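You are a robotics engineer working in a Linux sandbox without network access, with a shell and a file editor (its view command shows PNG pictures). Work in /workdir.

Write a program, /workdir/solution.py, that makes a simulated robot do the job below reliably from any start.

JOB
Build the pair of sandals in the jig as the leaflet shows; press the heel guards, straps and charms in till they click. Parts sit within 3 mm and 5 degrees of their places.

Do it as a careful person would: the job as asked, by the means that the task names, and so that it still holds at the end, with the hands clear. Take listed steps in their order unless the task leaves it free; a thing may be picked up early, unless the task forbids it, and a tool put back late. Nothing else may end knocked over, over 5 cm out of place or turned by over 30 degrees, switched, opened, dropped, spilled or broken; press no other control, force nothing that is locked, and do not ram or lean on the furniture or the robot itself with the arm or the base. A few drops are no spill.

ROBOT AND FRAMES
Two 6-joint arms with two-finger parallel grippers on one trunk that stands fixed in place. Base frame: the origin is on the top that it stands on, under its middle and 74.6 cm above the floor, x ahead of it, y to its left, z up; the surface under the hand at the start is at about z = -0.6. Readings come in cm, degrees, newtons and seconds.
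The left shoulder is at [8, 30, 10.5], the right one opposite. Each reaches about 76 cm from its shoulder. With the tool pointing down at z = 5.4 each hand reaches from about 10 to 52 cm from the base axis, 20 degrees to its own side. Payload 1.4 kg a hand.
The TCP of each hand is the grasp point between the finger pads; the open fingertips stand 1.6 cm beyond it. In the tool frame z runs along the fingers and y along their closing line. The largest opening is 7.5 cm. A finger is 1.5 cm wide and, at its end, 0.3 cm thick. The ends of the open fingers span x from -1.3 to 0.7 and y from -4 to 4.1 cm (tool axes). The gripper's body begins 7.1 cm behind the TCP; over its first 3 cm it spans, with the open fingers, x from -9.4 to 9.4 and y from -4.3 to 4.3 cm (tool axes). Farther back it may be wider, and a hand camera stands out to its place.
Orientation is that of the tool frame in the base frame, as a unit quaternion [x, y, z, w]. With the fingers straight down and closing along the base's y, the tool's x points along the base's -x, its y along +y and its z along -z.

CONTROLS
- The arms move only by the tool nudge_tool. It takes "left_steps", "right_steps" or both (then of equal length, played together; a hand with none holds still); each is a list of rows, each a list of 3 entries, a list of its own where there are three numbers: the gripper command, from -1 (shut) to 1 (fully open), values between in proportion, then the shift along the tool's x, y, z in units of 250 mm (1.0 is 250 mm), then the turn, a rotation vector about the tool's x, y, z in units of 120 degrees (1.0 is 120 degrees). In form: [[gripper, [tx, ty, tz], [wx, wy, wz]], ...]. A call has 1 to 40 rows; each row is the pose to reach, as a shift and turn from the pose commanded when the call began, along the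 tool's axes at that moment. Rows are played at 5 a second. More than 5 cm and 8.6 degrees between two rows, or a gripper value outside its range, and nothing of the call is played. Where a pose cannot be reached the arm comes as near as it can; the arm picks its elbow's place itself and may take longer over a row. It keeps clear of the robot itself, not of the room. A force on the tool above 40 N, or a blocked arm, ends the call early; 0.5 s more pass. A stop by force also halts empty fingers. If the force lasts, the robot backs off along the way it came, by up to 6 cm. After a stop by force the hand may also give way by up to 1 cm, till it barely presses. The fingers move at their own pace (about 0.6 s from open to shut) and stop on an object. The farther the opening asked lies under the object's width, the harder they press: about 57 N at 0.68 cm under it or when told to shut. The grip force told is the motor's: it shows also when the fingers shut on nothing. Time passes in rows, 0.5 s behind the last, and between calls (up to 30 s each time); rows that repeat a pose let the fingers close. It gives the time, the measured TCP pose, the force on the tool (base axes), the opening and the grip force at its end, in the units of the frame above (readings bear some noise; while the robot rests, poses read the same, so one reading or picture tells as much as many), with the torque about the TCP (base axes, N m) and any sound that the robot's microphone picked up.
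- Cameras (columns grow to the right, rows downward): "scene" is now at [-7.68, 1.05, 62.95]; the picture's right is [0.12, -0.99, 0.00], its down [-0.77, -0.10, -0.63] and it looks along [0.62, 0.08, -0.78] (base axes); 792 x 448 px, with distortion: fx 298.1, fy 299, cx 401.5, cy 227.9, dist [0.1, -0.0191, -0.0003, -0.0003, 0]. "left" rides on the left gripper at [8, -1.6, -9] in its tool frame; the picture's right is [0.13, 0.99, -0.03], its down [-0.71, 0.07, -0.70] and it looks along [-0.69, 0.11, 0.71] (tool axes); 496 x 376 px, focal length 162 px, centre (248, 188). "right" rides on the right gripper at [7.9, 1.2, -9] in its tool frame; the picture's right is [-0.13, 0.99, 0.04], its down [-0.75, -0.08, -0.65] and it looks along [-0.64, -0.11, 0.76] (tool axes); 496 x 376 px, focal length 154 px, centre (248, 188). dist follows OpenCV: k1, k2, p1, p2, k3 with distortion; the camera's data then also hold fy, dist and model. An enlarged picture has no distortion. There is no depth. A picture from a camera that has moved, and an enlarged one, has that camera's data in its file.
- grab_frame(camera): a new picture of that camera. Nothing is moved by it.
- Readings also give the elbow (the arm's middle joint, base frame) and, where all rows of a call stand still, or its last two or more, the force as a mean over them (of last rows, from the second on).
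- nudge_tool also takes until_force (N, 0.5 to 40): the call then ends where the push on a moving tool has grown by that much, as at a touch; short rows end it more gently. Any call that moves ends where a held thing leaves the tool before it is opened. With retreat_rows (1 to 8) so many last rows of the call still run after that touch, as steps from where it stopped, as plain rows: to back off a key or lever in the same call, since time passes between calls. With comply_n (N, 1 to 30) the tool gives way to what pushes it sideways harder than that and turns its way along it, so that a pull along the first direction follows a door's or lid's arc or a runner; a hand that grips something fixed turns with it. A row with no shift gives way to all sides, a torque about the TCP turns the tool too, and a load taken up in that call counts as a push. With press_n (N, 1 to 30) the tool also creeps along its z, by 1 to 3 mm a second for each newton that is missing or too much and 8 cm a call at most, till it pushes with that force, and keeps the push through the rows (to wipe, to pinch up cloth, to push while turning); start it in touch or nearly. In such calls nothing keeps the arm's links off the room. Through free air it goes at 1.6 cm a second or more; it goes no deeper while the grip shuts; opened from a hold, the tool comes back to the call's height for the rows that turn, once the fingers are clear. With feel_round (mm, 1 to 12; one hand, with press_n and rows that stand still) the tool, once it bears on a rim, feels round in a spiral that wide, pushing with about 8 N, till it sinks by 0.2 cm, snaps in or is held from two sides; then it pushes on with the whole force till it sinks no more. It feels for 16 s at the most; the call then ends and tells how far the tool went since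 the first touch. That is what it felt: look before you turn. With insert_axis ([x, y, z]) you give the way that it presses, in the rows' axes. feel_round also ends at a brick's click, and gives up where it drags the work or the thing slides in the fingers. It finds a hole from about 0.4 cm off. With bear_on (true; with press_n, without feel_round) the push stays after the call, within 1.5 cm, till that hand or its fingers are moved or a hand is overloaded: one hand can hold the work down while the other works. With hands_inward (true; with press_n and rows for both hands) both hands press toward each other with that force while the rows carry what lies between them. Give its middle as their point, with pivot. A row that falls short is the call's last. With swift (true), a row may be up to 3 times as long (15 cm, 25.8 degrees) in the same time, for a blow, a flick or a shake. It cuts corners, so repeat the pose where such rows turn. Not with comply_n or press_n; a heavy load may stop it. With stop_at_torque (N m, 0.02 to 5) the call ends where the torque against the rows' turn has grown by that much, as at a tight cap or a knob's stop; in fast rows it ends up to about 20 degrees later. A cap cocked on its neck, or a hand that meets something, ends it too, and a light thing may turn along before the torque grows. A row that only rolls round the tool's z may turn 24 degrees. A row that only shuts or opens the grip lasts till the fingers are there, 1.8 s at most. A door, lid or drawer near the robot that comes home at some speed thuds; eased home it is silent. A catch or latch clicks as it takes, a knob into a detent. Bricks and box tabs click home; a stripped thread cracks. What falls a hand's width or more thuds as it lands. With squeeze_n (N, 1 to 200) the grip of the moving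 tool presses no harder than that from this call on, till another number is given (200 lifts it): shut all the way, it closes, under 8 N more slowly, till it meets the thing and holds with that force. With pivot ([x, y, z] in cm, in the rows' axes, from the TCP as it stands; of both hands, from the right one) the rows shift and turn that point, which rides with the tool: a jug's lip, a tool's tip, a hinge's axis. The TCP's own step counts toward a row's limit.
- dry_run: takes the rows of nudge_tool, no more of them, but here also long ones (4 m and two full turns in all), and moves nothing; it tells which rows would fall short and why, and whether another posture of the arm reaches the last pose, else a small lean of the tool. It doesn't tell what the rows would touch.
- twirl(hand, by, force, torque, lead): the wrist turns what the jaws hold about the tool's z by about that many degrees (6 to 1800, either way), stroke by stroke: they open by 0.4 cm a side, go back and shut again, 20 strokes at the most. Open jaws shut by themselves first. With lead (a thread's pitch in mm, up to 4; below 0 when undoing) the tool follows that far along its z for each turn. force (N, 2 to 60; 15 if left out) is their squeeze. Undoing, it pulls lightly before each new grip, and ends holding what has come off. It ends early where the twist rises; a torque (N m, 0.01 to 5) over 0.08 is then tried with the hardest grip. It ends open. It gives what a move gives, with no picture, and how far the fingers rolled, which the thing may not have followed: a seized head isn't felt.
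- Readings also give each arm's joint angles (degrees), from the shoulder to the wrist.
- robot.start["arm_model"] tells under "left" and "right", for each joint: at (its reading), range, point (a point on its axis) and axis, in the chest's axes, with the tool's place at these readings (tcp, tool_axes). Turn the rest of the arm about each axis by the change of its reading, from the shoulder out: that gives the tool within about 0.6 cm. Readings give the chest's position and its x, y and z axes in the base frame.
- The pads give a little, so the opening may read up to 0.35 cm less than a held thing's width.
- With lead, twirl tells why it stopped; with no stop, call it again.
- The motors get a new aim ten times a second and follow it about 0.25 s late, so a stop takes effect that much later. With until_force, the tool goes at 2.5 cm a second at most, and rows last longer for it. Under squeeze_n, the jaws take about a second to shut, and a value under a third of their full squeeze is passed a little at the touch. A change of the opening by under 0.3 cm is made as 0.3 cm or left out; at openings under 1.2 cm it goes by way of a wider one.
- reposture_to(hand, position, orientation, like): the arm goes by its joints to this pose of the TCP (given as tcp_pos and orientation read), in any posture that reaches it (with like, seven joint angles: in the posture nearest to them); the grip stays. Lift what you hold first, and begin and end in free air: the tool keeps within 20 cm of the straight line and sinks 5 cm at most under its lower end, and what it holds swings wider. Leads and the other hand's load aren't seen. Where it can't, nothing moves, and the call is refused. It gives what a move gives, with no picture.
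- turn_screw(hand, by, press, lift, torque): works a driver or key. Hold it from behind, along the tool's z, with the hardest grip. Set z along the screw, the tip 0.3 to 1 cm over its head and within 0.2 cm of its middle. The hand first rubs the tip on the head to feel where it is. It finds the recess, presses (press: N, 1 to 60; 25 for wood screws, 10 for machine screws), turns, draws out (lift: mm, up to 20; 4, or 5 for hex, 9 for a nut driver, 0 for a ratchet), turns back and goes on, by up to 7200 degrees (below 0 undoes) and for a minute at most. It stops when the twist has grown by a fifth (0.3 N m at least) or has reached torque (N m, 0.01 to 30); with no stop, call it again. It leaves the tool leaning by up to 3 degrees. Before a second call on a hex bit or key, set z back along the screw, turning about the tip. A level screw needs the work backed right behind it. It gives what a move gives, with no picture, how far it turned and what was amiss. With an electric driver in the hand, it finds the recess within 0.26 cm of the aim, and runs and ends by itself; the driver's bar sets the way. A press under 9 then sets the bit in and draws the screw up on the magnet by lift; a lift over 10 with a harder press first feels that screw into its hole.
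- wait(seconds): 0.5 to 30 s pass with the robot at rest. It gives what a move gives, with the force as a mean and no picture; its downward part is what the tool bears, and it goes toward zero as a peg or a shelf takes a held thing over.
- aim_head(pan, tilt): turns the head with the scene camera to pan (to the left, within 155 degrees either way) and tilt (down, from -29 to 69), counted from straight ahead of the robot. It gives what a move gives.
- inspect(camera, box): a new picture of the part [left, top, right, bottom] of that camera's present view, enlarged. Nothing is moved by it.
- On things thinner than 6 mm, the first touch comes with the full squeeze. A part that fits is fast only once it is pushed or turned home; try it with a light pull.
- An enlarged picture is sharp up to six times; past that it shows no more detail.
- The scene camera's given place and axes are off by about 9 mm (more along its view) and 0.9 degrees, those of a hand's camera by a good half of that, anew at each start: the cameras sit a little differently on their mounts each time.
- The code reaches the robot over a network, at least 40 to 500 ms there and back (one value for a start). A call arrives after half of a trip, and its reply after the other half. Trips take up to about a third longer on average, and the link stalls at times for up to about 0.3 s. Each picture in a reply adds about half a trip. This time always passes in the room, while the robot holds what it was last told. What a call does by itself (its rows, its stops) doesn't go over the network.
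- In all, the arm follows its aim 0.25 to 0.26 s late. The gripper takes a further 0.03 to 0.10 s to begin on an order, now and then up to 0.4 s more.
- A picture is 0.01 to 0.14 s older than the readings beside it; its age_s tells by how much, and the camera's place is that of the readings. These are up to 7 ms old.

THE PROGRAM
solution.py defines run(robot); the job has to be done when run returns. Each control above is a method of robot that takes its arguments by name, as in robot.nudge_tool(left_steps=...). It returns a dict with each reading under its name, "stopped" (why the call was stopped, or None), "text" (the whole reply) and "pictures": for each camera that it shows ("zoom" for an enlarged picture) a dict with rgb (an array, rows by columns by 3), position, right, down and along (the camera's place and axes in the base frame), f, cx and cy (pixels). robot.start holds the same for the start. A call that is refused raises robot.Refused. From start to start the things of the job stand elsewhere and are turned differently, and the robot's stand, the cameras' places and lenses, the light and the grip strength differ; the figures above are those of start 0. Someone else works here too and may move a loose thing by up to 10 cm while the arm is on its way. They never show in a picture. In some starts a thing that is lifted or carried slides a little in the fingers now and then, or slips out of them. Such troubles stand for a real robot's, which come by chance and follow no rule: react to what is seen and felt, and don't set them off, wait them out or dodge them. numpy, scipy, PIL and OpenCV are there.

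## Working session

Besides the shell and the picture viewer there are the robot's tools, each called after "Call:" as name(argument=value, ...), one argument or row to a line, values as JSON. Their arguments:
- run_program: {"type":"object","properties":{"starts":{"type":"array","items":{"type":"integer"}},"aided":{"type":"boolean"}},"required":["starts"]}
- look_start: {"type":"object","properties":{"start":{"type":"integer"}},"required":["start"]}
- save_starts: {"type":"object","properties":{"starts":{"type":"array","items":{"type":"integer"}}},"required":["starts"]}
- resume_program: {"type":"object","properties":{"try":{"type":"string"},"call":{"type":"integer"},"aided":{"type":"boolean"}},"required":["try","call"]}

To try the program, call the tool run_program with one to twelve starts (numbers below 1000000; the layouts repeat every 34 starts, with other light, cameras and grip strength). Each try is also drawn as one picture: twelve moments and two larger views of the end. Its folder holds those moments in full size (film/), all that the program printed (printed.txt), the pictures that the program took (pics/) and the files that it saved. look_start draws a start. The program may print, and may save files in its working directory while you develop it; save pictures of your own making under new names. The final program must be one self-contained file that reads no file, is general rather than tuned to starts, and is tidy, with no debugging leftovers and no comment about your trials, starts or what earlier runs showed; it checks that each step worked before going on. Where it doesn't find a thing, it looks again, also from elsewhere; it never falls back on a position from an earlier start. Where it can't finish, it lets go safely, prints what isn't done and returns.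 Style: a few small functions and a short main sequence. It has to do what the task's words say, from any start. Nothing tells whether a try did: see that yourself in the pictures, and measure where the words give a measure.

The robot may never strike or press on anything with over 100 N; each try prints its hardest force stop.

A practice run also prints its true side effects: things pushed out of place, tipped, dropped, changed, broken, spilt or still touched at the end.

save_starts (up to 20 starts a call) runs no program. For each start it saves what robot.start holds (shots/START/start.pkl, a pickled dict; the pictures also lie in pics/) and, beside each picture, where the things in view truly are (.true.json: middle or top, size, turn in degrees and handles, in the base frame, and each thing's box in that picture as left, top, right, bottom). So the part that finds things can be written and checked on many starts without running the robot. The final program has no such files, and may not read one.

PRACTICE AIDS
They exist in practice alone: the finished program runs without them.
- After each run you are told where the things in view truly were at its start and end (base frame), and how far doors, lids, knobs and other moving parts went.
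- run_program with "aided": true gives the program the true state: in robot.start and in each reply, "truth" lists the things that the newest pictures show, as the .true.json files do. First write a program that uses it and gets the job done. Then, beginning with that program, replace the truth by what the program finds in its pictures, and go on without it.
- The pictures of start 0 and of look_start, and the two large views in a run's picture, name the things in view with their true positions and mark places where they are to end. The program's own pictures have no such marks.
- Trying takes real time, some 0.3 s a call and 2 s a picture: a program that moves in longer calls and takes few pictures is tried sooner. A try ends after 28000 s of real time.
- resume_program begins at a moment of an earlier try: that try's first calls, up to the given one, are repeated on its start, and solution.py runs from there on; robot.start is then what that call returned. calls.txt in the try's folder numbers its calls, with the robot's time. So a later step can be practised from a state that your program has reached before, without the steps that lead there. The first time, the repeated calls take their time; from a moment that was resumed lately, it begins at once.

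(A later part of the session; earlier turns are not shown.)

```bash
cd /workdir && cat src/3_vision.py src/4_arm.py
```

```text
# ------------------------------------------------------------------ fitting shapes to pictures

def camera_pose(picture):
    u, _, v = np.linalg.svd(np.array([picture['right'], picture['down'], picture['along']], float).T)
    return pose(picture['position'], u @ v)


class View:
    """A picture with the pose of its camera, and how light grey looks to that camera."""

    def __init__(self, picture, T, white=np.full(3, 150.)):
        self.rgb, self.T, self.white, self.blurs = picture['rgb'], T, white, {}
        self.focal = np.array([picture['f'], picture.get('fy') or picture['f']])
        self.centre = np.array([picture['cx'], picture['cy']]) - .5
        self.lens = np.zeros(2) if picture.get('dist') is None else picture['dist'][:2]
        self.size = np.array(self.rgb.shape[1::-1])

    def pixels(self, seen):
        """Pixels of points that are given in the camera's frame."""
        ray = seen[..., :2] / np.maximum(seen[..., 2:], 1e-3)
        if any(self.lens):
            r2 = np.minimum((ray * ray).sum(-1, keepdims=True), 3)
            ray = ray * (1 + self.lens[0] * r2 + self.lens[1] * r2 * r2)
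        return ray * self.focal + self.centre

    def project(self, points):
        return self.pixels(move(inv(self.T), points))

    def shows(self, pixels, border=0):
        return ((pixels >= border) & (pixels <= self.size - 1 - border)).all(-1)

    def cropped(self, point, size):
        left, top, right, bottom = zoom_box(self, point, size, 20)
        part = copy.copy(self)
        part.rgb, part.centre, part.blurs = self.rgb[top:bottom, left:right], self.centre - (left, top), {}
        part.size = np.array(part.rgb.shape[1::-1])
        return part

    def blurred(self, scale):
        if scale not in self.blurs:
            self.blurs[scale] = cv2.GaussianBlur(self.rgb.astype('f'), (0, 0), .7 * scale)
        return self.blurs[scale]


def zoom_box(view, point, size, least):
    """The pixels that hold the ball of this size around the point."""
    seen = move(inv(view.T), point)
    half = np.maximum(least, view.focal[0] * size / 2 * np.hypot(seen[:2], seen[2]) / max(seen[2], 3) ** 2)
    half = np.minimum(half, view.size / 2)
    middle = np.clip(view.project(point), half, view.size - half)
    return np.r_[middle - half, middle + half].round().astype(int).tolist()


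def hidden(points, triangles):
    """Which points lie behind the back faces among the triangles, seen from the origin."""
    volume = np.linalg.det(triangles)
    triangles, volume = triangles[volume > 1e-9], volume[volume > 1e-9].astype('f')
    a, b, c = (points.astype('f') @ np.cross(triangles[:, i - 1], triangles[:, i]).T.astype('f') for i in range(3))
    nearer = (1 - .04 / norm(points, axis=1)).astype('f')[:, None]
    return ((a >= 0) & (b >= 0) & (c >= 0) & ((a + b + c) * nearer > volume)).any(1)


Edges = namedtuple('Edges', 'index pixels normals outline weight')


def edges(mesh, T, view, blockers=None):
    """The edge samples in sight; on the outline, their normals point outward."""
    C = inv(view.T) @ T
    sight = unit(inv(C)[:3, 3] - mesh.points)
    front1, front2 = (mesh.face1 * sight).sum(1), (mesh.face2 * sight).sum(1)
    outline = (front1 * front2 < 0) & mesh.convex
    crease = mesh.sharp & (front1 > .05) & (front2 > .05)
    seen = move(C, mesh.points)
    pixels = view.pixels(seen)
    i = np.flatnonzero((outline | crease) & (mesh.weight > 0) & (seen[:, 2] > 2) & view.shows(pixels, 3))
    triangles = move(C, mesh.tri)
    if blockers is not None:
        triangles = np.r_[triangles, move(inv(view.T), blockers)]
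    i = i[~hidden(seen[i], triangles)]
    along = view.pixels(seen[i] + .01 * mesh.along[i] @ C[:3, :3].T) - pixels[i]
    length = np.minimum(1, 100 * norm(along, axis=1) * seen[i, 2] / view.focal[0])
    normals = unit(along)[:, ::-1] * (-1, 1) * np.where(front1[i] > 0, 1, -1)[:, None]
    return Edges(i, pixels[i], normals, outline[i], length * mesh.weight[i])


def scan(view, found, scale):
    """Offsets (pixels) and strengths of the picture's edges across each sample."""
    steps = np.arange(-9, 10) * scale
    across, along = found.normals[:, None, None], found.normals[:, None, None, ::-1] * (1, -1)
    grid = found.pixels[:, None, None] + across * steps[:, None, None] + along * scale * np.array([[-1.2], [0], [1.2]])
    colours = cv2.remap(view.blurred(scale), grid.astype('f').reshape(len(grid), -1, 2), None, cv2.INTER_LINEAR,
                        borderMode=cv2.BORDER_REPLICATE).reshape(len(grid), -1, 3, 3).mean(2)
    change = colours[:, 2:] - colours[:, :-2]
    contrast = np.sqrt((change.mean(2) ** 2 + 3 * change.var(2)) / (colours[:, 1:-1].mean(2) + 15))
    a, b, c = contrast[:, :-2], contrast[:, 1:-1], contrast[:, 2:]
    peak = (b > a) & (b >= c)
    offsets = steps[2:-2] + scale * peak * (c - a) / np.maximum(2 * (2 * b - a - c), 1e-6)
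    return offsets, peak * b * b / (b * b + .5)


def match_edges(mesh, T, view, found, offsets, strengths, width):
    """For each sample: how its pixel follows the pose, the miss to its likeliest edge, and that edge's worth."""
    points = move(T, mesh.points[found.index])
    seen = move(inv(view.T), points)
    pixels, normals = view.pixels(seen), found.normals
    misses = offsets - ((pixels - found.pixels) * normals).sum(1)[:, None]
    worths = strengths * np.exp(-.5 * (misses / width) ** 2)
    best = np.arange(len(points)), worths.argmax(1)
    slope = np.c_[normals * view.focal, -(normals * (pixels - view.centre)).sum(1)] / seen[:, 2:] @ view.T[:3, :3].T
    slopes = np.c_[slope, np.radians(np.cross(points - T[:3, 3], slope))]
    return np.c_[slopes, misses[best], worths[best], found.weight]


def fit(mesh, guess, views, spread, blockers=None, scales=(4, 2, 1, 1), axes=np.eye(3), start=None):
    """The pose near the guess at which the shape's edges lie on those in the views, and the share that do."""
    T = guess if start is None else start
    prior = np.kron(np.eye(2), axes.T) / np.array(spread)[:, None]
    prior = prior.T @ prior
    for scale in scales:
        scans = [(view, edges(mesh, T, view, blockers)) for view in views]
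        scans = [(view, found, *scan(view, found, scale)) for view, found in scans if len(found.index) > 5]
        if not scans:
            return T, 0.
        for width in scale * np.array([3, 2.2, 1.6, 1.2, .9, .7]):
            rows = np.vstack([match_edges(mesh, T, *s, width) for s in scans])
            slopes, (miss, worth, weight) = rows[:, :6], rows[:, 6:].T
            trusted = slopes.T * weight * worth / (worth + .15) / (4 * width * width)
            T = nudged(T, np.linalg.solve(prior + trusted @ slopes, trusted @ miss - prior @ gap(guess, T)))
    return T, weight @ worth / weight.sum()


def edge_field(image):
    """Each pixel's edge strength (0 to 1) and the doubled angle of its gradient, as a complex number."""
    image = image.astype('f')
    grey = image.mean(2, keepdims=True)
    image = grey + 1.7 * (image - grey)
    slope = (cv2.Sobel(image, -1, 1, 0) + 1j * cv2.Sobel(image, -1, 0, 1)) / 4
    field = (slope * slope).mean(2) / (grey[..., 0] + 15)
    return field / (abs(field) + 1)


# Hue (degrees), its tolerance and the range of saturation, after white balance
COLOURS = {'blue': (-153, 20, .3, 9), 'pink': (-15, 16, .25, .8), 'cream': (53, 14, .27, .62), 'orange': (32, 13, .5, 9),
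           'teal': (178, 18, .3, 9), 'yellow': (53, 12, .58, 9), 'green': (115, 25, .3, 9), 'red': (2, 15, .5, 9),
           'purple': (-88, 25, .22, 9), 'white': (0, 999, -1, .09), 'dark': (0, 999, -1, .25)}


def chroma(balanced):
    """Colour as a complex number: its angle is the hue, its length the saturation."""
    red, green, blue = np.moveaxis(np.log(balanced + .03), -1, 0)
    return red - (green + blue) / 2 + .866j * (green - blue)


def tint(balanced, colour):
    """How much each pixel looks like this colour, from 0 to 1."""
    hue, tolerance, least, most = COLOURS[colour]
    c = chroma(balanced)
    off = np.degrees(np.angle(c * np.exp(-1j * np.radians(hue)).astype('F')))
    inside = np.minimum(abs(c) - least, most - abs(c)) / .1 + .5
    level = balanced.max(-1)
    bright = {'white': level - .45, 'dark': np.minimum(.62 - level, 9 * level)}.get(colour, level - .08) / .15
    return (np.exp(-(off / tolerance) ** 4) * inside.clip(0, 1) * bright.clip(0, 1)).astype('f')


def evidence(image, white, colour, border):
    """Maps of how well an outline (16 directions) or a crease (8) would lie on each pixel."""
    image = cv2.GaussianBlur(image.astype('f'), (0, 0), .6)
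    field, shade = edge_field(image), tint(image / white.astype('f'), colour)
    ways = np.exp(2j * np.pi * np.arange(16) / 16).astype('F')
    creases = [abs(field) * ((field / (abs(field) + 1e-6) / way ** 2).real.clip(0, 1)) ** 2 for way in ways[:8]]
    outlines = []
    for k, way in enumerate(ways):
        inside, outside = (ndimage.shift(shade, (step * way.imag, step * way.real), order=1) for step in (1.8, -1.8))
        outlines.append(creases[k % 8] + inside * (1 - outside) - .6)
    maps = [cv2.GaussianBlur(m.astype('f'), (0, 0), .8) for m in outlines + [.6 * (c - .2) for c in creases]]
    return np.pad(maps, ((0, 0), (border, border), (border, border)))


def search(mesh, poses, view, reach, colour, blockers=None, detail=50):
    """Slides each pose across the view, by up to `reach` cm, to where it matches best: scores and poses."""
    depth = move(inv(view.T), move(poses[0], mesh.middle))[2]
    scale = min(1., detail * depth / (mesh.size * view.focal[0]))
    per_cm = scale * view.focal[0] / depth
    r = int(reach * per_cm) + 1
    small = cv2.resize(view.rgb, None, fx=scale, fy=scale, interpolation=cv2.INTER_AREA)
    windows = np.lib.stride_tricks.sliding_window_view(evidence(small, view.white, colour, r + 1), (2 * r + 1,) * 2, (1, 2))
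    scores, slid = [], []
    for T in poses:
        found = edges(mesh, T, view, blockers)
        x, y = ((found.pixels + .5) * scale + .5).round().astype(int).T
        way = np.round(np.arctan2(*found.normals.T[::-1]) * 8 / np.pi).astype(int)
        total = np.tensordot(found.weight.astype('f'), windows[np.where(found.outline, way % 16, 16 + way % 8), y, x], 1)
        dy, dx = np.unravel_index(total.argmax(), total.shape)
        scores.append(total.max() * mesh.step / (3 * mesh.size))
        slid.append(pose(view.T[:3, :2] @ (dx - r, dy - r) / per_cm) @ T)
    return np.array(scores), np.array(slid)


def best_pose(part, poses, view, reach, spread, tries=4, blockers=None):
    """The best fit among the poses that match best when slid across the view: its score and the pose."""
    scores, slid = search(part.mesh, poses, view, reach, part.colour, blockers)
    pixel = part.mesh.size * view.focal[0] / norm(slid[0, :3, 3] - view.T[:3, 3]) / 50
    scales = np.maximum(1, np.array([1.5, 1, .6, .3]) * pixel)
    fits = [fit(part.mesh, slid[i], [view], spread, blockers, scales) for i in np.argsort(-scores)[:tries]]
    fitted = np.array([T for T, _ in fits])
    scores = (search(part.mesh, fitted, view, 0, part.colour, blockers)[0] + [share for _, share in fits]) / 2
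    return scores.max(), fitted[scores.argmax()]


# ------------------------------------------------------------------ the arms

LINKS = [('z', (0, 0, 0)), ('y', (2, 0, 0)), ('y', (0, 0, 26.4)), ('y', (-6, 0, 24.5)), ('x', (0, 0, 7.4)), ('z', (0, 0, 0))]
TOOL = pose((4.4, 0, 16.63))
LIMITS = np.array([(-145, 145), (-88, 118), (2, 175), (-88, 88), (-88, 88), (-118, 118)])
FRICTION = np.array([.25, .7, -.55, .55, .55, .4])  # how far each joint trails its command, signed for dithering
STIFFNESS = np.array([2.44, 2.44, 2.44, .305, .305, .305])  # N cm per square degree
WIDEST, TIP = 7.5, 1.6
# A finger's cross-sections: z, back and front x, inner and outer y
FINGER = np.array([(TIP, -.5, .65, .005, .2), (-1.1, -3, .65, .08, .68), (-3, -5, .65, .2, 1.5), (-5.2, -8.5, .65, .28, 2.55)])


def chain(q):
    """Frames of the six joints and of the tool, in the arm's own frame."""
    frames = [np.eye(4)]
    for j, (axis, offset) in enumerate(LINKS):
        frames.append(frames[-1] @ pose(offset) @ turn(axis, q[..., j]))
    return np.stack(frames[1:] + [frames[-1] @ TOOL], -3)


def forward(q):
    return chain(q)[..., -1, :, :]


def inverse(T):
    """Joint angles for tool poses in the arm's own frame; NaN where out of reach."""
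    wrist = (T @ inv(TOOL))[..., :3, 3]
    q1 = np.arctan2(wrist[..., 1], wrist[..., 0])
    R = turn('z', -np.degrees(q1)) @ T
    pitch = (np.arctan2(R[..., 0, 2], R[..., 2, 2]) + np.pi / 4) % (2 * np.pi) - np.pi / 4
    x, z = norm(wrist[..., :2], axis=-1) - 2 - 7.4 * np.sin(pitch), wrist[..., 2] - 7.4 * np.cos(pitch)
    upper, fore = 26.4, np.hypot(6, 24.5)
    cos = (x * x + z * z - upper ** 2 - fore ** 2) / (2 * upper * fore)
    bend = np.arccos(np.where(abs(cos) < .97, cos, np.nan))
    q2 = np.arctan2(x, z) - np.arctan2(fore * np.sin(bend), upper + fore * np.cos(bend))
    q3 = bend + np.arctan2(6, 24.5)
    q5, q6 = -np.arcsin(np.clip(R[..., 1, 2], -1, 1)), np.arctan2(R[..., 1, 0], R[..., 1, 1])
    return np.degrees(np.stack([q1, q2, q3, pitch - q2 - q3, q5, q6], -1))


def leeway(q):
    """Degrees to the nearest joint limit."""
    return np.nan_to_num(np.minimum(q - LIMITS[:, 0], LIMITS[:, 1] - q).min(-1), nan=-99)


def jacobian(q):
    """How the tool shifts and turns with each joint."""
    places = forward(q + np.r_[np.zeros((1, 6)), .01 * np.eye(6)])
    return gap(places[0], places[1:]).T / .01


def gravity_loads(q):
    """Rough moments of the arm's weight about its joints."""
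    frames = chain(q)
    places, axes = frames[..., :6, :3, 3], np.stack([frames[..., j, :3, 'xyz'.index(a)] for j, (a, _) in enumerate(LINKS)], -2)
    masses = np.array([0, .6, 1.1, .75, .65, .8])
    centres = np.concatenate([places[..., :5, :], move(frames[..., 5, :, :], [(.5, 0, 7)])], -2)
    levers = np.einsum('jk,...kx->...jx', np.triu(np.ones((6, 6))) * masses, centres) - masses[::-1].cumsum()[::-1, None] * places
    return (np.cross(levers, (0, 0, -.1)) * axes).sum(-1)


def finger_rings(width, side):
    return [np.array([(x, side * (y + width / 2), z) for x, y in ((back, inner), (front, inner), (front, outer), (back, outer))])
            for z, back, front, inner, outer in FINGER]


def finger_triangles(width):
    return np.vstack([loft(*finger_rings(width, side)) for side in (-1, 1)])


def finger_points(width):
    """Points on both fingers, for one opening or many."""
    points = []
    for z in TIP - np.array([0, .25, .5, .8, 1.2, 1.8, 2.7, 3.6, 4.6, 5.7, 6.8]):
        back, front, inner, outer = (np.interp(-z, -FINGER[:, 0], column) for column in FINGER.T[1:])
        points += itertools.product(np.linspace(back, front, 5), (-outer, -inner, inner, outer), [z])
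    return points + np.sign(points) * (0, .5, 0) * np.asarray(width)[..., None, None]


class Arm:
    """One arm: what its motors read (`read`), where its joints truly are (`q`), and its moves."""

    # Calibration terms: base pose, camera mount, joint offsets, sag under gravity, backlash
    USUAL = np.array([[0] * 6, [0] * 6, [0] * 6, [0, .04, 0, .3, .3, 0], [-.18, -.02, 0, 0, -.02, -.07]])
    SPREAD = np.array([[1.5, 1.5, 1.5, 1, 1.5, 2], [.45, .45, .6, .5, .5, .5], [1e-3, 1, 1.5, 2, 2, 2],
                       [1e-3, .04, .08, .2, .2, .2], [.06, .03, .03, .03, .03, .05]])

    def __init__(self, robot, side, stand):
        self.robot, self.side, self.stand, self.other = robot, side, stand, None
        self.mounting = pose((6, 30 if side == 'left' else -30, 10.5))
        self.picture = robot.start['pictures'][side]
        self.given_base, self.given_mount = stand @ self.mounting, inv(self.tool_reading(robot.start)) @ inv(self.mounting) @ camera_pose(self.picture)
        self.sightings, self.touches, self.bias, self.opening, self.white = [], [], np.zeros(6), WIDEST, np.full(3, 150.)
        self.load, self.grasp, self.squash = None, None, 1
        self.use(self.USUAL)
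        self.take_readings(robot.start)
        self.synchronise()
        self.home = self.q

    def use(self, terms):
        self.terms, self.base = terms, nudged(self.given_base, terms[0])
        self.mount = self.given_mount @ nudged(np.eye(4), terms[1])

    def errors(self, read, drive=0.):
        return self.terms[2] + self.terms[3] * gravity_loads(read) + self.terms[4] * np.tanh(4 * drive)

    def tool_reading(self, reply):
        R = Rotation.from_quat(reply[self.side + '_orientation']).as_matrix()
        return inv(self.mounting) @ pose(reply[self.side + '_tcp_pos'], R)

    def take_readings(self, reply):
        """Blends the joint readings with the tool's finer position reading."""
        a, sign = reply[self.side + '_joint angles'], -1 if self.side == 'left' else 1
        read = np.array([sign * a[0], a[1], a[3], a[4], sign * (a[5] - 90), sign * a[6]])
        slopes, miss = jacobian(read), gap(forward(read), self.tool_reading(reply))
        trust = slopes.T / np.array([.015, .015, .015, .08, .08, .08]) ** 2
        self.read = read + np.linalg.solve(np.eye(6) / .04 ** 2 + trust @ slopes, trust @ miss)
        self.reply, self.width = reply, reply[self.side + '_grip_width']

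    def synchronise(self):
        """Commands the present pose outright, so that the next rows start from a known command."""
        self.command = self.read
        for back in (0, .5, 2):
            target = self.read.clip(LIMITS[:, 0] + back, LIMITS[:, 1] - back) - (0, 0, back, 0, 0, 0)
            T = self.mounting @ forward(target)
            try:
                self.take_readings(self.robot.reposture_to(
                    hand=self.side, position=T[:3, 3].tolist(), like=self.reply[self.side + '_joint angles'],
                    orientation=Rotation.from_matrix(T[:3, :3]).as_quat().tolist()))
            except self.robot.Refused:
                continue
            self.command = target
            return

    @property
    def q(self):
        return self.read + self.errors(self.read, self.command - self.read)

    @property
    def tool(self):
        return self.place(self.q)

    def place(self, q):
        return self.base @ forward(q)

    def joints(self, T):
        return inverse(inv(self.base) @ T)

    def leeway(self, q):
        return leeway(q - self.terms[2])

    def calibrate(self):
        """Fits the arm's errors to all sightings of the jig and to the heights that the fingertips touched."""
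        read, drive, seen = (np.array(column) for column in zip(*self.sightings))

        def misses(x):
            self.use(x.reshape(5, 6) * self.SPREAD + self.USUAL)
            placed = self.place(read + self.errors(read, drive)) @ self.mount @ seen
            felt = [move(self.place(at + self.errors(at)), finger_points(0))[:, 2].min() - height for at, height in self.touches]
            return np.r_[(gap(np.eye(4), placed) / [.05, .05, .05, .12, .12, .12]).ravel(), np.array(felt) / .015, x]
        best = least_squares(misses, ((self.terms - self.USUAL) / self.SPREAD).ravel(), loss='soft_l1', f_scale=2.5, max_nfev=20)
        misses(best.x)
        return best.fun[:6 * len(read)].reshape(-1, 6)  # DEV

    def rows(self, commands):
        steps = inv(forward(self.command)) @ forward(commands)
        return {self.side + '_steps': [[self.opening / 3.75 - 1, (s[:3, 3] / 25).tolist(), (w / 120).tolist()] for s, w in zip(steps, angles(steps))]}

    def play(self, commands, **options):
        for first in range(0, len(commands), 24):
            part = np.array(commands[first:first + 24])
            self.take_readings(self.robot.nudge_tool(**self.rows(part), **options))
            self.command = part[-1]
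            if self.reply['stopped'] or 'short' in self.reply['text']:
                why = self.reply['stopped'] or 'the arm fell short'
                log('STOP', self.reply['stopped'], self.reply['text'][-260:].replace('\n', ' '), self.read, part[-1])  # DEV
                self.synchronise()
                raise Trouble(why)

    def commands(self, path):
        return path - self.errors(path - self.terms[2]) + self.bias

    def shake(self, path, strengths, extra=0., **options):
        """Follows the tool poses while all joints shake, by so many times their friction, and then stands still."""
        q = self.joints(path)
        if self.leeway(q).min() < 0:
            raise Trouble('the %s arm cannot reach there' % self.side)
        commands = self.commands(q) + extra
        shakes = np.outer(strengths * (-1) ** np.arange(len(path)), FRICTION)
        self.play(np.vstack([commands + shakes, commands[-1:]]), **options)

    def glide(self, goal, settle=0, stride=.8):
        """Moves the tool straight to the goal; a fading shake of `settle` rows more takes out the joints' friction."""
        start = self.tool
        step = gap(start, goal)
        count = int(max(norm(step[:3]), norm(step[3:]) / 3) / stride) + 2
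        shares = np.r_[np.linspace(0, 1, count + 1)[1:], np.ones(settle)]
        self.shake(np.array([nudged(start, share * step) for share in shares]), np.r_[np.full(count, 2.5), np.linspace(2.8, 1, settle)])

    def settle(self, goal, tolerance, points=((0, 0, TIP),)):
        """Glides to the goal till these points of the tool lie within the tolerance of their places."""
        for _ in range(4):
            self.glide(goal, 10)
            self.bias += .25 * (self.joints(goal) - self.q).clip(-.4, .4)
            miss = norm((move(self.tool, points) - move(goal, points)) * (1, 1, .6), axis=1).max()
            log('  settle', miss, gap(goal, self.tool))  # DEV
            if miss < tolerance:
                break
        return miss

    def rise(self, height):
        """Goes straight up, as far as the arm can."""
        goals = pose(np.outer(np.linspace(height, .2, 8), (0, 0, 1))) @ self.tool
        self.glide(goals[np.argmax(self.leeway(self.joints(goals)) > 1)], 1, .5)

    def stir(self, T, reach, twist):
        """Circles round the pose, shaking, and turns to and fro about the vertical."""
        phase = np.linspace(0, 1, 22)
        size, way = abs(np.sin(np.pi * phase)) ** .5, np.exp(4j * np.pi * phase)
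        steps = np.c_[reach * way.real, reach * way.imag, np.zeros((22, 3)), twist * np.sin(6 * np.pi * phase)] * size[:, None]
        self.shake(np.array([nudged(T, step) for step in steps]), np.full(22, 2.8))

    def heard(self, sound):
        return sound in self.reply['text'].lower()

    def push(self, T, point, forces):
        """Presses a point that rides with the tool straight down, with these forces one after the other."""
        force = self.base[2, :3] * -1
        lever = self.base[:3, :3].T @ (point - T[:3, 3])
        give = jacobian(self.joints(T)).T @ np.r_[force, np.radians(np.cross(lever, force))] / STIFFNESS
        self.shake(np.array([T] * len(forces)), np.full(len(forces), 2.), np.outer(forces, give))

    def grip(self, opening, squeeze=200):
        self.opening = np.clip(opening, 0, WIDEST)
        self.play([self.command] * 3, squeeze_n=squeeze)

    def view(self, point, size):
        """An enlarged picture of the ball of this size around the point."""
        camera = self.tool @ self.mount
        reply = self.robot.inspect(camera=self.side, box=zoom_box(View(self.picture, camera), point, size, 31))
        LAST[:] = reply, self  # DEV
        return View(reply['pictures']['zoom'], camera, self.white)
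```

```bash
cd /workdir && cat src/6_moves.py src/7_bench.py
```

```text
# ------------------------------------------------------------------ keeping clear

def box(low, high, step):
    """Points on a box's faces."""
    sides = [np.linspace(a, b, int((b - a) / step) + 2) for a, b in zip(low, high)]
    grid = np.stack(np.meshgrid(*sides), -1).reshape(-1, 3)
    return grid[((grid == low) | (grid == high)).any(1)]


BODY = np.vstack([box((-9.4, -4.6, -11), (1.5, 4.6, -7.1), 1.6), box((1.5, -3.3, -11), (9.6, 3.3, -7.3), 1.6),
                  box((-8.5, -4, -20), (0, 4, -11), 3)])
BODY_CORNERS = np.vstack([box((-9.4, -4.6, -11), (9.6, 4.6, -7.1), 6), box((-8.5, -4, -20), (0, 4, -19), 9)])
BASE_PLATE = rounded(9, 22, .2)


def bones(arm, q):
    """Points along the arm's links, from the shoulder to the hand."""
    frames = arm.base @ chain(q)
    local = {1: [(0, 0, 0), (0, 0, 9), (0, 0, 18)], 2: [(0, 0, 0), (-6, 0, 3), (-6, 0, 10), (-6, 0, 17)], 3: [(0, 0, 0)], 5: [(0, 0, 0)]}
    return np.concatenate([move(frames[..., j, :, :], points) for j, points in local.items()], -2)


class Room:
    """The height of all that stands on the table, widened for fingers, hands and links."""
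    chart = Chart((-72, -60), (72, 48), .2)

    def __init__(self, heights):
        self.fine = cv2.dilate(heights, cv2.getStructuringElement(cv2.MORPH_CROSS, (3, 3)))
        self.wide = cv2.dilate(heights, cv2.getStructuringElement(cv2.MORPH_ELLIPSE, (9, 9)))
        self.vast = cv2.dilate(heights, np.ones((51, 51), 'uint8'))

    def headroom(self, heights, points):
        return (points[..., 2] - self.chart.lookup(heights, points)).min(-1)

    def in_sight(self, eye, point):
        """Whether nothing but the point's close surroundings hides it."""
        ray = point + unit(eye - point)[..., None, :] * np.arange(1.5, 12, .4)[:, None]
        return self.headroom(self.fine, ray) > 0


def stamp(heights, mesh, T):
    """Raises the height map by a shape."""
    triangles = move(T, mesh.tri)
    triangles = triangles[np.cross(triangles[:, 1] - triangles[:, 0], triangles[:, 2] - triangles[:, 0])[:, 2] > 1e-5]
    low = np.maximum(Room.chart.cells(triangles.min((0, 1))).astype(int) - 1, 0)
    area = heights[low[1]:low[1] + int(5 * mesh.size) + 4, low[0]:low[0] + int(5 * mesh.size) + 4]
    layer, tops = np.zeros_like(area), triangles[..., 2].max(1)
    for k in np.argsort(tops) if area.size else []:
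        Room.chart.paint(layer, triangles[k, :, :2] - low * Room.chart.step, tops[k])
    for floor in mesh.floors:
        Room.chart.paint(layer, move(T, floor)[:, :2] - low * Room.chart.step, move(T, floor)[:, 2].max())
    np.maximum(area, layer, out=area)


def bare_table(stand):
    """Height map of the walls, the jig and the arms' base plates."""
    x, y, _ = np.moveaxis(Room.chart.points(), -1, 0)
    heights = np.where((x < TABLE[0, 0] - 4) | (y > TABLE[1, 1]), 99, 0).astype('f')
    for outline, height in [(PLATE, JIG_TOP), *((pocket, POCKET_FLOOR) for pocket in POCKETS)]:
        Room.chart.paint(heights, outline, height)
    for y in (-30, 30):
        Room.chart.paint(heights, move(stand, ring(BASE_PLATE + (6, y), 0)), 1.5)
    Room.chart.paint(heights, move(stand, ring(circle(6), 0)), 3)
    return heights


def arm_is_clear(arm, q, room, margin=.7):
    """Whether the links clear the room, and the arm clears the trunk, the other arm and its own shoulder."""
    links, hand = bones(arm, q), move(arm.place(q), BODY_CORNERS)
    pole = move(arm.stand, np.linspace((0, 0, 0), (-7, 0, 60), 13))
    others = np.vstack([pole, bones(arm.other, arm.other.home), move(arm.other.place(arm.other.home), [(-4, 0, -10), (4, 0, -10), (0, 0, -2)])])

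    def distance(a, b):
        return norm(a[..., None, :] - b[..., None, :, :], axis=-1).min((-1, -2))
    wrist = move(inv(arm.base), links[..., -1:, :])[..., 0, :2]
    spare = [arm.leeway(q) - 1, room.headroom(room.vast, links[..., 1:, :]) - 4, norm(wrist, axis=-1) - 5.5, distance(links, others) - 10.5,
             distance(hand, others) - 6.5, distance(hand, links[..., :2, :]) - 6, distance(hand, move(arm.base, [(0, 0, -8), (0, 0, -4)])) - 6.3]
    return np.min(spare, 0) > margin


def joint_path(postures, stride):
    """Postures from the first through all others, so spaced that the tool moves at most `stride` cm between them."""
    path = [postures[:1]]
    for a, b in zip(postures, postures[1:]):
        T = forward(np.linspace(a, b, 21))
        fastest = max(norm(gap(T[:-1], T[1:]).reshape(-1, 2, 3) / [[1], [1.8]], axis=2).max(), abs(b - a).max() / 50)
        path.append(np.linspace(a, b, int(np.ceil(20 * fastest / stride)) + 1)[1:])
    return np.vstack(path)


def detours(start, goal):
    """Postures by which a route might lead, the shortest ways first."""
    def vias(q):
        tucked = [np.array([q[0], *middle, 0, q[5]]) for middle in ((-10, 110, 75), (-15, 85, 80))]
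        return [[q - (0, back, 0, 0, 0, 0)] for back in (0, 5, 10, 16, 24)] + [[t] for t in tucked] + [[q - (0, 6, 0, 0, 0, 0), t] for t in tucked]
    ways = [np.array([start, *a, *b[::-1], goal]) for a in vias(start) for b in vias(goal)]
    yield from sorted(ways, key=lambda way: norm(np.diff(way, axis=0) * (1, 1, .8, .5, .4, .3), axis=1).sum())
    for _ in range(150):
        yield np.array([start, *(np.array([start, goal]) + RANDOM.normal((0, -10, 0, -5, 0, 0), 14, (2, 6))), goal])


def plan_route(arm, goal, room, load=np.zeros((0, 3))):
    """A joint path on which the hand and its load gain height quickly and pass well over everything."""
    points = np.vstack([BODY, finger_points(max(arm.width, arm.opening))[::3], load])
    for way in detours(arm.q, goal):
        path = joint_path(way, 1.2)
        T = arm.place(path)
        travelled = np.r_[0, norm(np.diff(T[:, :2, 3], axis=0), axis=1).cumsum()]
        free = room.headroom(room.wide, move(T, points))
        needed = np.minimum(2.5, np.minimum(free[0] + .4 * travelled, free[-1] + .4 * (travelled[-1] - travelled)))
        clear = arm_is_clear(arm, path, room, 0)
        if (free > np.minimum(needed, 2.8) - .3).all() and clear[clear.argmax():].all() and clear[:8].any():
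            return way
    raise Trouble('no clear way for the %s arm' % arm.side)


def travel(arm, goal, room, load=np.zeros((0, 3))):
    way = plan_route(arm, goal, room, load)
    path = joint_path(np.vstack([arm.command, arm.commands(way[1:])]), 3.2 if len(load) else 4.3)
    arm.play(np.vstack([path[1:], path[-1:]]))


def park(arm, room, swing=0):
    """Raises the arm out of the scene camera's view and the other arm's way."""
    for turned, shoulder in itertools.product((swing, swing - 20, swing + 20), (-30, -18, -5, 5)):
        q = np.array([turned, shoulder, 55 - .8 * shoulder, 75, 0, 0])
        if arm_is_clear(arm, q, room) and room.headroom(room.wide, move(arm.place(q), np.vstack([BODY, (0, 0, TIP)]))) > 2:
            arm.home = q
            return travel(arm, q, room) if abs(arm.q - q).max() > 5 else None
    raise Trouble('no room to park the %s arm' % arm.side)


def natural(arm, point, lean, twist):
    """Tool orientations at a point: leaning outward from the arm's base, and twisted about the tool's axis."""
    radial = point - arm.base[:3, 3]
    return turn('z', np.degrees(np.arctan2(radial[1], radial[0]))) @ turn('y', 180. - lean) @ turn('z', twist)


def viewpoints(arm, point, size, room):
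    """Postures from which the hand's camera sees the point well, with their costs."""
    spots = np.array([(1.5, 0, 7), (3, 0, 10), (-3, 0, 9), (-6, 0, 14)]) * (1, 1, 1 + size / 50)
    lean, twist, spot = (a.ravel() for a in np.meshgrid(np.arange(0, 46, 15.), np.arange(-90, 91, 30.), np.arange(4)))
    R = natural(arm, point, lean, twist)
    T = pose(point - (R[:, :3, :3] @ spots[spot, :, None])[..., 0], R)
    q = arm.joints(T)
    good = arm.leeway(q) > 3
    T, q, cost = T[good], q[good], (lean / 20 + abs(twist) / 90 + spot)[good]
    good = arm_is_clear(arm, q, room) & (room.headroom(room.wide, move(T, np.vstack([BODY, finger_points(WIDEST)]))) > 1.5)
    return q[good], (cost + 4 * ~room.in_sight((T @ arm.mount)[:, :3, 3], point))[good]


# ------------------------------------------------------------------ getting to know the work place

def pocket_white(view, jig=np.eye(4)):
    """The colour of the pockets' light grey floors."""
    spots = ring([(x * side, y) for side in (-1, 1) for x in (4, 5, 6) for y in range(-5, 6)], POCKET_FLOOR)
    pixels = view.project(move(jig, spots))
    x, y = pixels[view.shows(pixels)].round().astype(int).T
    colours = view.rgb[y, x].astype(float)
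    return np.median(colours[colours.min(1) >= np.median(colours.min(1))], 0)


def sight_jig(view):
    """Where the jig seems to be, for a camera whose pose may be a few centimetres and degrees off."""
    chart = Chart((-18, -18), (18, 18), .25)
    fits = match_outlines(view, chart, .7, [PLATE, *POCKETS], np.arange(-12, 13, 2))
    guess = peaks(chart, .7 - JIG_TOP, *fits, 1, 1)[0][1]
    best = guess, 0
    for shake in range(12):
        start = nudged(guess, RANDOM.normal(0, (.4, .4, .8, 3, 3, 1)) * (shake > 0))
        best = max(best, fit(JIG, guess, [view], (5, 5, 5, 9, 9, 9), scales=(6, 4, 3, 2, 1, 1), start=start), key=lambda f: f[1])
        if best[1] > .65:
            break
    return best


def calibrate(arm, room):
    """Shows the jig to the hand's camera from all round, and fits the arm's errors to that."""
    middle, visited, whites = np.array([0, 0, JIG_TOP]), [], []
    spots = [middle + (x, y, 0) for x, y in ((0, 0), (-4, -4), (4, -4), (4, 4), (-4, 4))]
    for _ in range(18):
        q, cost = (np.concatenate(column) for column in zip(*(viewpoints(arm, spot, 30, room) for spot in spots)))
        novelty = np.min([norm((q - v) * (2, 1, 1, 1, 1, .5), axis=1) for v in visited], 0) if visited else 0
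        visited.append(q[np.argmax(novelty - 8 * cost)])
        try:
            travel(arm, visited[-1], room)
        except Trouble:
            continue
        view = arm.view(middle, 26)
        T, score = fit(JIG, np.eye(4), [view], (1, 1, 1, 3, 3, 3), scales=(4, 3, 2, 1, 1))
        if score < .65:
            T, score = sight_jig(view)
        log('jig', arm.side, score, gap(np.eye(4), T))  # DEV
        if score > .55:
            arm.sightings.append((arm.read, arm.command - arm.read, inv(view.T) @ T))
            arm.calibrate()
            whites.append(pocket_white(view, T))
            arm.white = np.median(whites, 0)
        if len(arm.sightings) >= 10:
            log('calibrated', arm.side, arm.calibrate().std(0), arm.white)  # DEV
            return
    raise Trouble('the %s camera does not make out the jig' % arm.side)


def scene_tiles(robot, whole):
    """Enlarged pictures that together cover the table within the arms' reach."""
    pixels = whole.project(Chart((-12, -76), (76, 76), 2).points().reshape(-1, 3))
    pixels = pixels[whole.shows(pixels)]
    width, height = whole.size // 4
    for top in np.arange(pixels[:, 1].min(), pixels[:, 1].max(), height - 8).clip(0, whole.size[1] - height):
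        row = pixels[abs(pixels[:, 1] - top - height / 2) < height / 2, 0]
        for left in np.linspace(row.min(), row.max() - width, int(np.ceil((np.ptp(row) - 10) / (width - 10)))).clip(0):
            reply = robot.inspect(camera='scene', box=[int(left), int(top), int(left + width), int(top + height)])
            yield reply['pictures']['zoom']


def scene_view(robot):
    picture = robot.grab_frame(camera='scene')['pictures']['scene']
    return View(picture, camera_pose(picture))


def find_stand(robot):
    """The robot's pose in the jig's frame, roughly."""
    for pan in (0, 20, -20):
        robot.aim_head(pan=pan, tilt=60)
        T, score = find_jig(scene_view(robot))
        if score > .45:
            return inv(T)
    raise Trouble('the jig is not in sight')


def overview(robot, stand):
    """A sharp picture of the whole table, its camera placed by the jig."""
    picture = stitch(list(scene_tiles(robot, scene_view(robot))))
    view = View(picture, stand @ camera_pose(picture))
    T, score = fit(JIG, np.eye(4), [view.cropped((0, 0, 0), 34)], (1.5, 1.5, 1.5, 1, 1, 3), scales=(5, 3, 2, 1, 1))
    view.T = inv(T) @ view.T
    view.white = pocket_white(view)
    log('overview', score, gap(np.eye(4), T), view.white)  # DEV
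    return view


def robot_silhouette(view, arms):
    """Mask of what the robot itself covers in the view."""
    ball, stand = box((-3.2,) * 3, (3.2,) * 3, 10), arms[0].stand
    pieces = [move(stand, np.vstack([ring(circle(5.5), 0), ring(circle(2.5, 8, (-8, 0)), 35)]))]
    for arm in arms:
        joints = np.vstack([move(arm.base, (0, 0, -7)), bones(arm, arm.q)[[0, 3, 4, 7, 8]]])
        pieces += [np.vstack([a + ball, b + ball]) for a, b in zip(joints, joints[1:])]
        pieces += [move(arm.tool, np.vstack([BODY_CORNERS, finger_points(WIDEST)])), move(arm.base, ring(BASE_PLATE, -10))]
    return np.any([silhouette(view, piece) for piece in pieces], 0)


def feel_height(arm, room):
    """Touches the jig with the shut fingers, to learn how far they stand from the camera."""
    spots = ring([(0, y) for y in range(-8, 9, 2)], JIG_TOP)
    spots = spots[Room.chart.lookup(room.wide, spots) <= JIG_TOP + .01]
    grasps = make_grasps([((0, 0, 0), 0, 0, 0), ((0, 0, 0), 90, 0, 0)], np.arange(-15., 16, 5), [(.07, 0, 0)], (0,))
    costs = workable(arm, lift(.6) @ pose(spots), grasps, np.zeros((len(spots), len(grasps.pose))), room, 1)
    if np.isfinite(costs).any():
        i, k = np.unravel_index(costs.argmin(), costs.shape)
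        T, arm.opening = pose(spots[i]) @ grasps.pose[k], 0
        travel(arm, arm.joints(lift(1.5) @ T), room)
        arm.glide(lift(-.3) @ T, 2, .4)
        arm.push(lift(-.3) @ T, spots[i], np.array([1, 2, 3, 3, 3, 3]))
        log('touch', arm.side, move(arm.tool, finger_points(0))[:, 2].min() - JIG_TOP, arm.width, arm.reply[arm.side + '_contact_force'], spots[i], arm.terms[:3].ravel())  # DEV
        arm.touches.append((arm.read, JIG_TOP - .02))
        arm.calibrate()
        arm.rise(2)


class Bench:
    """The two arms, and what is known of the things on the table."""

    def __init__(self, robot):
        self.robot, self.stand, self.active = robot, find_stand(robot), None
        self.rack, self.parts = make_parts()
        self.jig, self.ground = self.parts[0].host, bare_table(self.stand)
        self.arms = left, right = Arm(robot, 'left', self.stand), Arm(robot, 'right', self.stand)
        left.other, right.other = right, left
        self.clutter = (4.7 + 1.2 * (Room.chart.points()[..., 1] - 15).clip(0, 18)).astype('f')

    def things(self):
        return [thing for thing in (self.jig, self.rack, *self.parts) if thing.T is not None]

    def loose(self):
        return [part for part in self.parts if part.T is not None and not part.placed and all(part is not arm.load for arm in self.arms)]

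    def neighbours(self, part, reach):
        distances = {other: part.distance_to([*other.outline, other.middle]) for other in self.loose() if other is not part}
        return [other for other in sorted(distances, key=distances.get) if distances[other] < reach]

    def at_rest(self, part, T):
        """The pose, freed of small errors in tilt and height."""
        rests = np.concatenate(part.symmetry[:, :3, :3] @ np.transpose(part.rests), 1).T @ T[:3, :3].T
        if rests[:, 2].min() > -.995:
            return T
        middle = pose(move(T, part.mesh.middle))
        T = middle @ righted(rests[rests[:, 2].argmin()]) @ inv(middle) @ T
        points = move(T, part.mesh.points)
        drops = points[:, 2].min() - Room.chart.lookup(self.heights(part), points)
        drop = drops[abs(drops).argmin()]
        return lift(-drop * (drop < .5)) @ T

    def in_the_way(self, part):
        """Small loose parts that lie on this one, or on the jig."""
        on_it = [other for other in self.neighbours(part, 0) if other.middle[2] > part.middle[2] + .3 and other.mesh.size < part.mesh.size]
        return on_it + [other for other in self.loose() if other is not part and self.jig.distance_to([other.middle]) < -.3]

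    def heights(self, without=None):
        heights = np.maximum(self.ground, self.clutter)
        for thing in self.things()[1:]:
            if thing is not without and all(thing is not arm.load for arm in self.arms):
                stamp(heights, thing.mesh, thing.T)
        return heights

    def room(self, without=None):
        return Room(self.heights(without))

    def blockers(self, arm, thing):
        """Triangles of all that may hide the thing from the hand's camera."""
        near = [other for other in self.things()[1:] if other is not thing and thing.distance_to([*other.outline, other.middle]) < 3]
        return np.vstack([move(arm.tool, finger_triangles(arm.width)), *(move(other.T, other.mesh.tri) for other in near)])

    def go(self, arm, q, opening=None):
        """Takes an arm, with what it holds, to a posture, once the other arm is out of its way."""
        room = self.room()
        park(arm.other, room, arm.other.home[0])
        self.active, arm.opening = arm, arm.opening if opening is None else opening
        if arm.load:
            samples = arm.load.mesh.points[::len(arm.load.mesh.points) // 80]
            return travel(arm, q, room, move(inv(arm.grasp), samples))
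        travel(arm, q, room)

    def view_from(self, part):
        """Takes the arm that is at work to where its camera sees the part."""
        q, cost = viewpoints(self.active, part.middle, part.mesh.size, self.room())
        self.go(self.active, q[cost.argmin()], WIDEST)
        return self.active

    def survey(self, swing=0):
        """Looks over the table for all that has no known place."""
        for arm, sign in zip(self.arms, (1, -1)):
            park(arm, self.room(), sign * swing)
        view = overview(self.robot, self.stand)
        wanted = [thing for thing in (self.rack, *self.parts) if thing.T is None]
        clutter, unseen = find_parts(view, wanted, self.things(), self.ground, robot_silhouette(view, self.arms))
        heights, unseen = (PLAN.lookup(layer, Room.chart.points()) for layer in (clutter_heights(clutter), unseen))
        self.clutter = np.maximum(heights, self.clutter * (unseen & (self.clutter > 8)))
        snap_plan(self, view)  # DEV

    def find(self, part):
        for swing in (0, 45, -35):
            self.survey(swing)
            if part.T is not None:
                return
        part.wrong_places = []
        raise Trouble('the %s is not in sight' % part.name)

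    def prepare(self):
        self.survey()
        for arm in self.arms:
            room = self.room()
            park(arm.other, room)
            calibrate(arm, room)
            feel_height(arm, room)
            self.active = arm

    def free_hands(self):
        """Lays down whatever a hand still holds, or notes that it is lost."""
        for arm in self.arms:
            part = arm.load
            if part and arm.width < .1 and part.kind != 'guard':
                part.T, arm.load = None, None
            elif part:
                part.T = arm.tool @ inv(arm.grasp)
                room = self.room()
                drop = room.headroom(room.fine, np.vstack([move(part.T, part.mesh.points), move(arm.tool, np.vstack([BODY, finger_points(arm.width)]))]))
                arm.glide(lift(-max(drop, 0)) @ arm.tool, 3)
                let_go(arm, arm.width + .8, 2.5)
```

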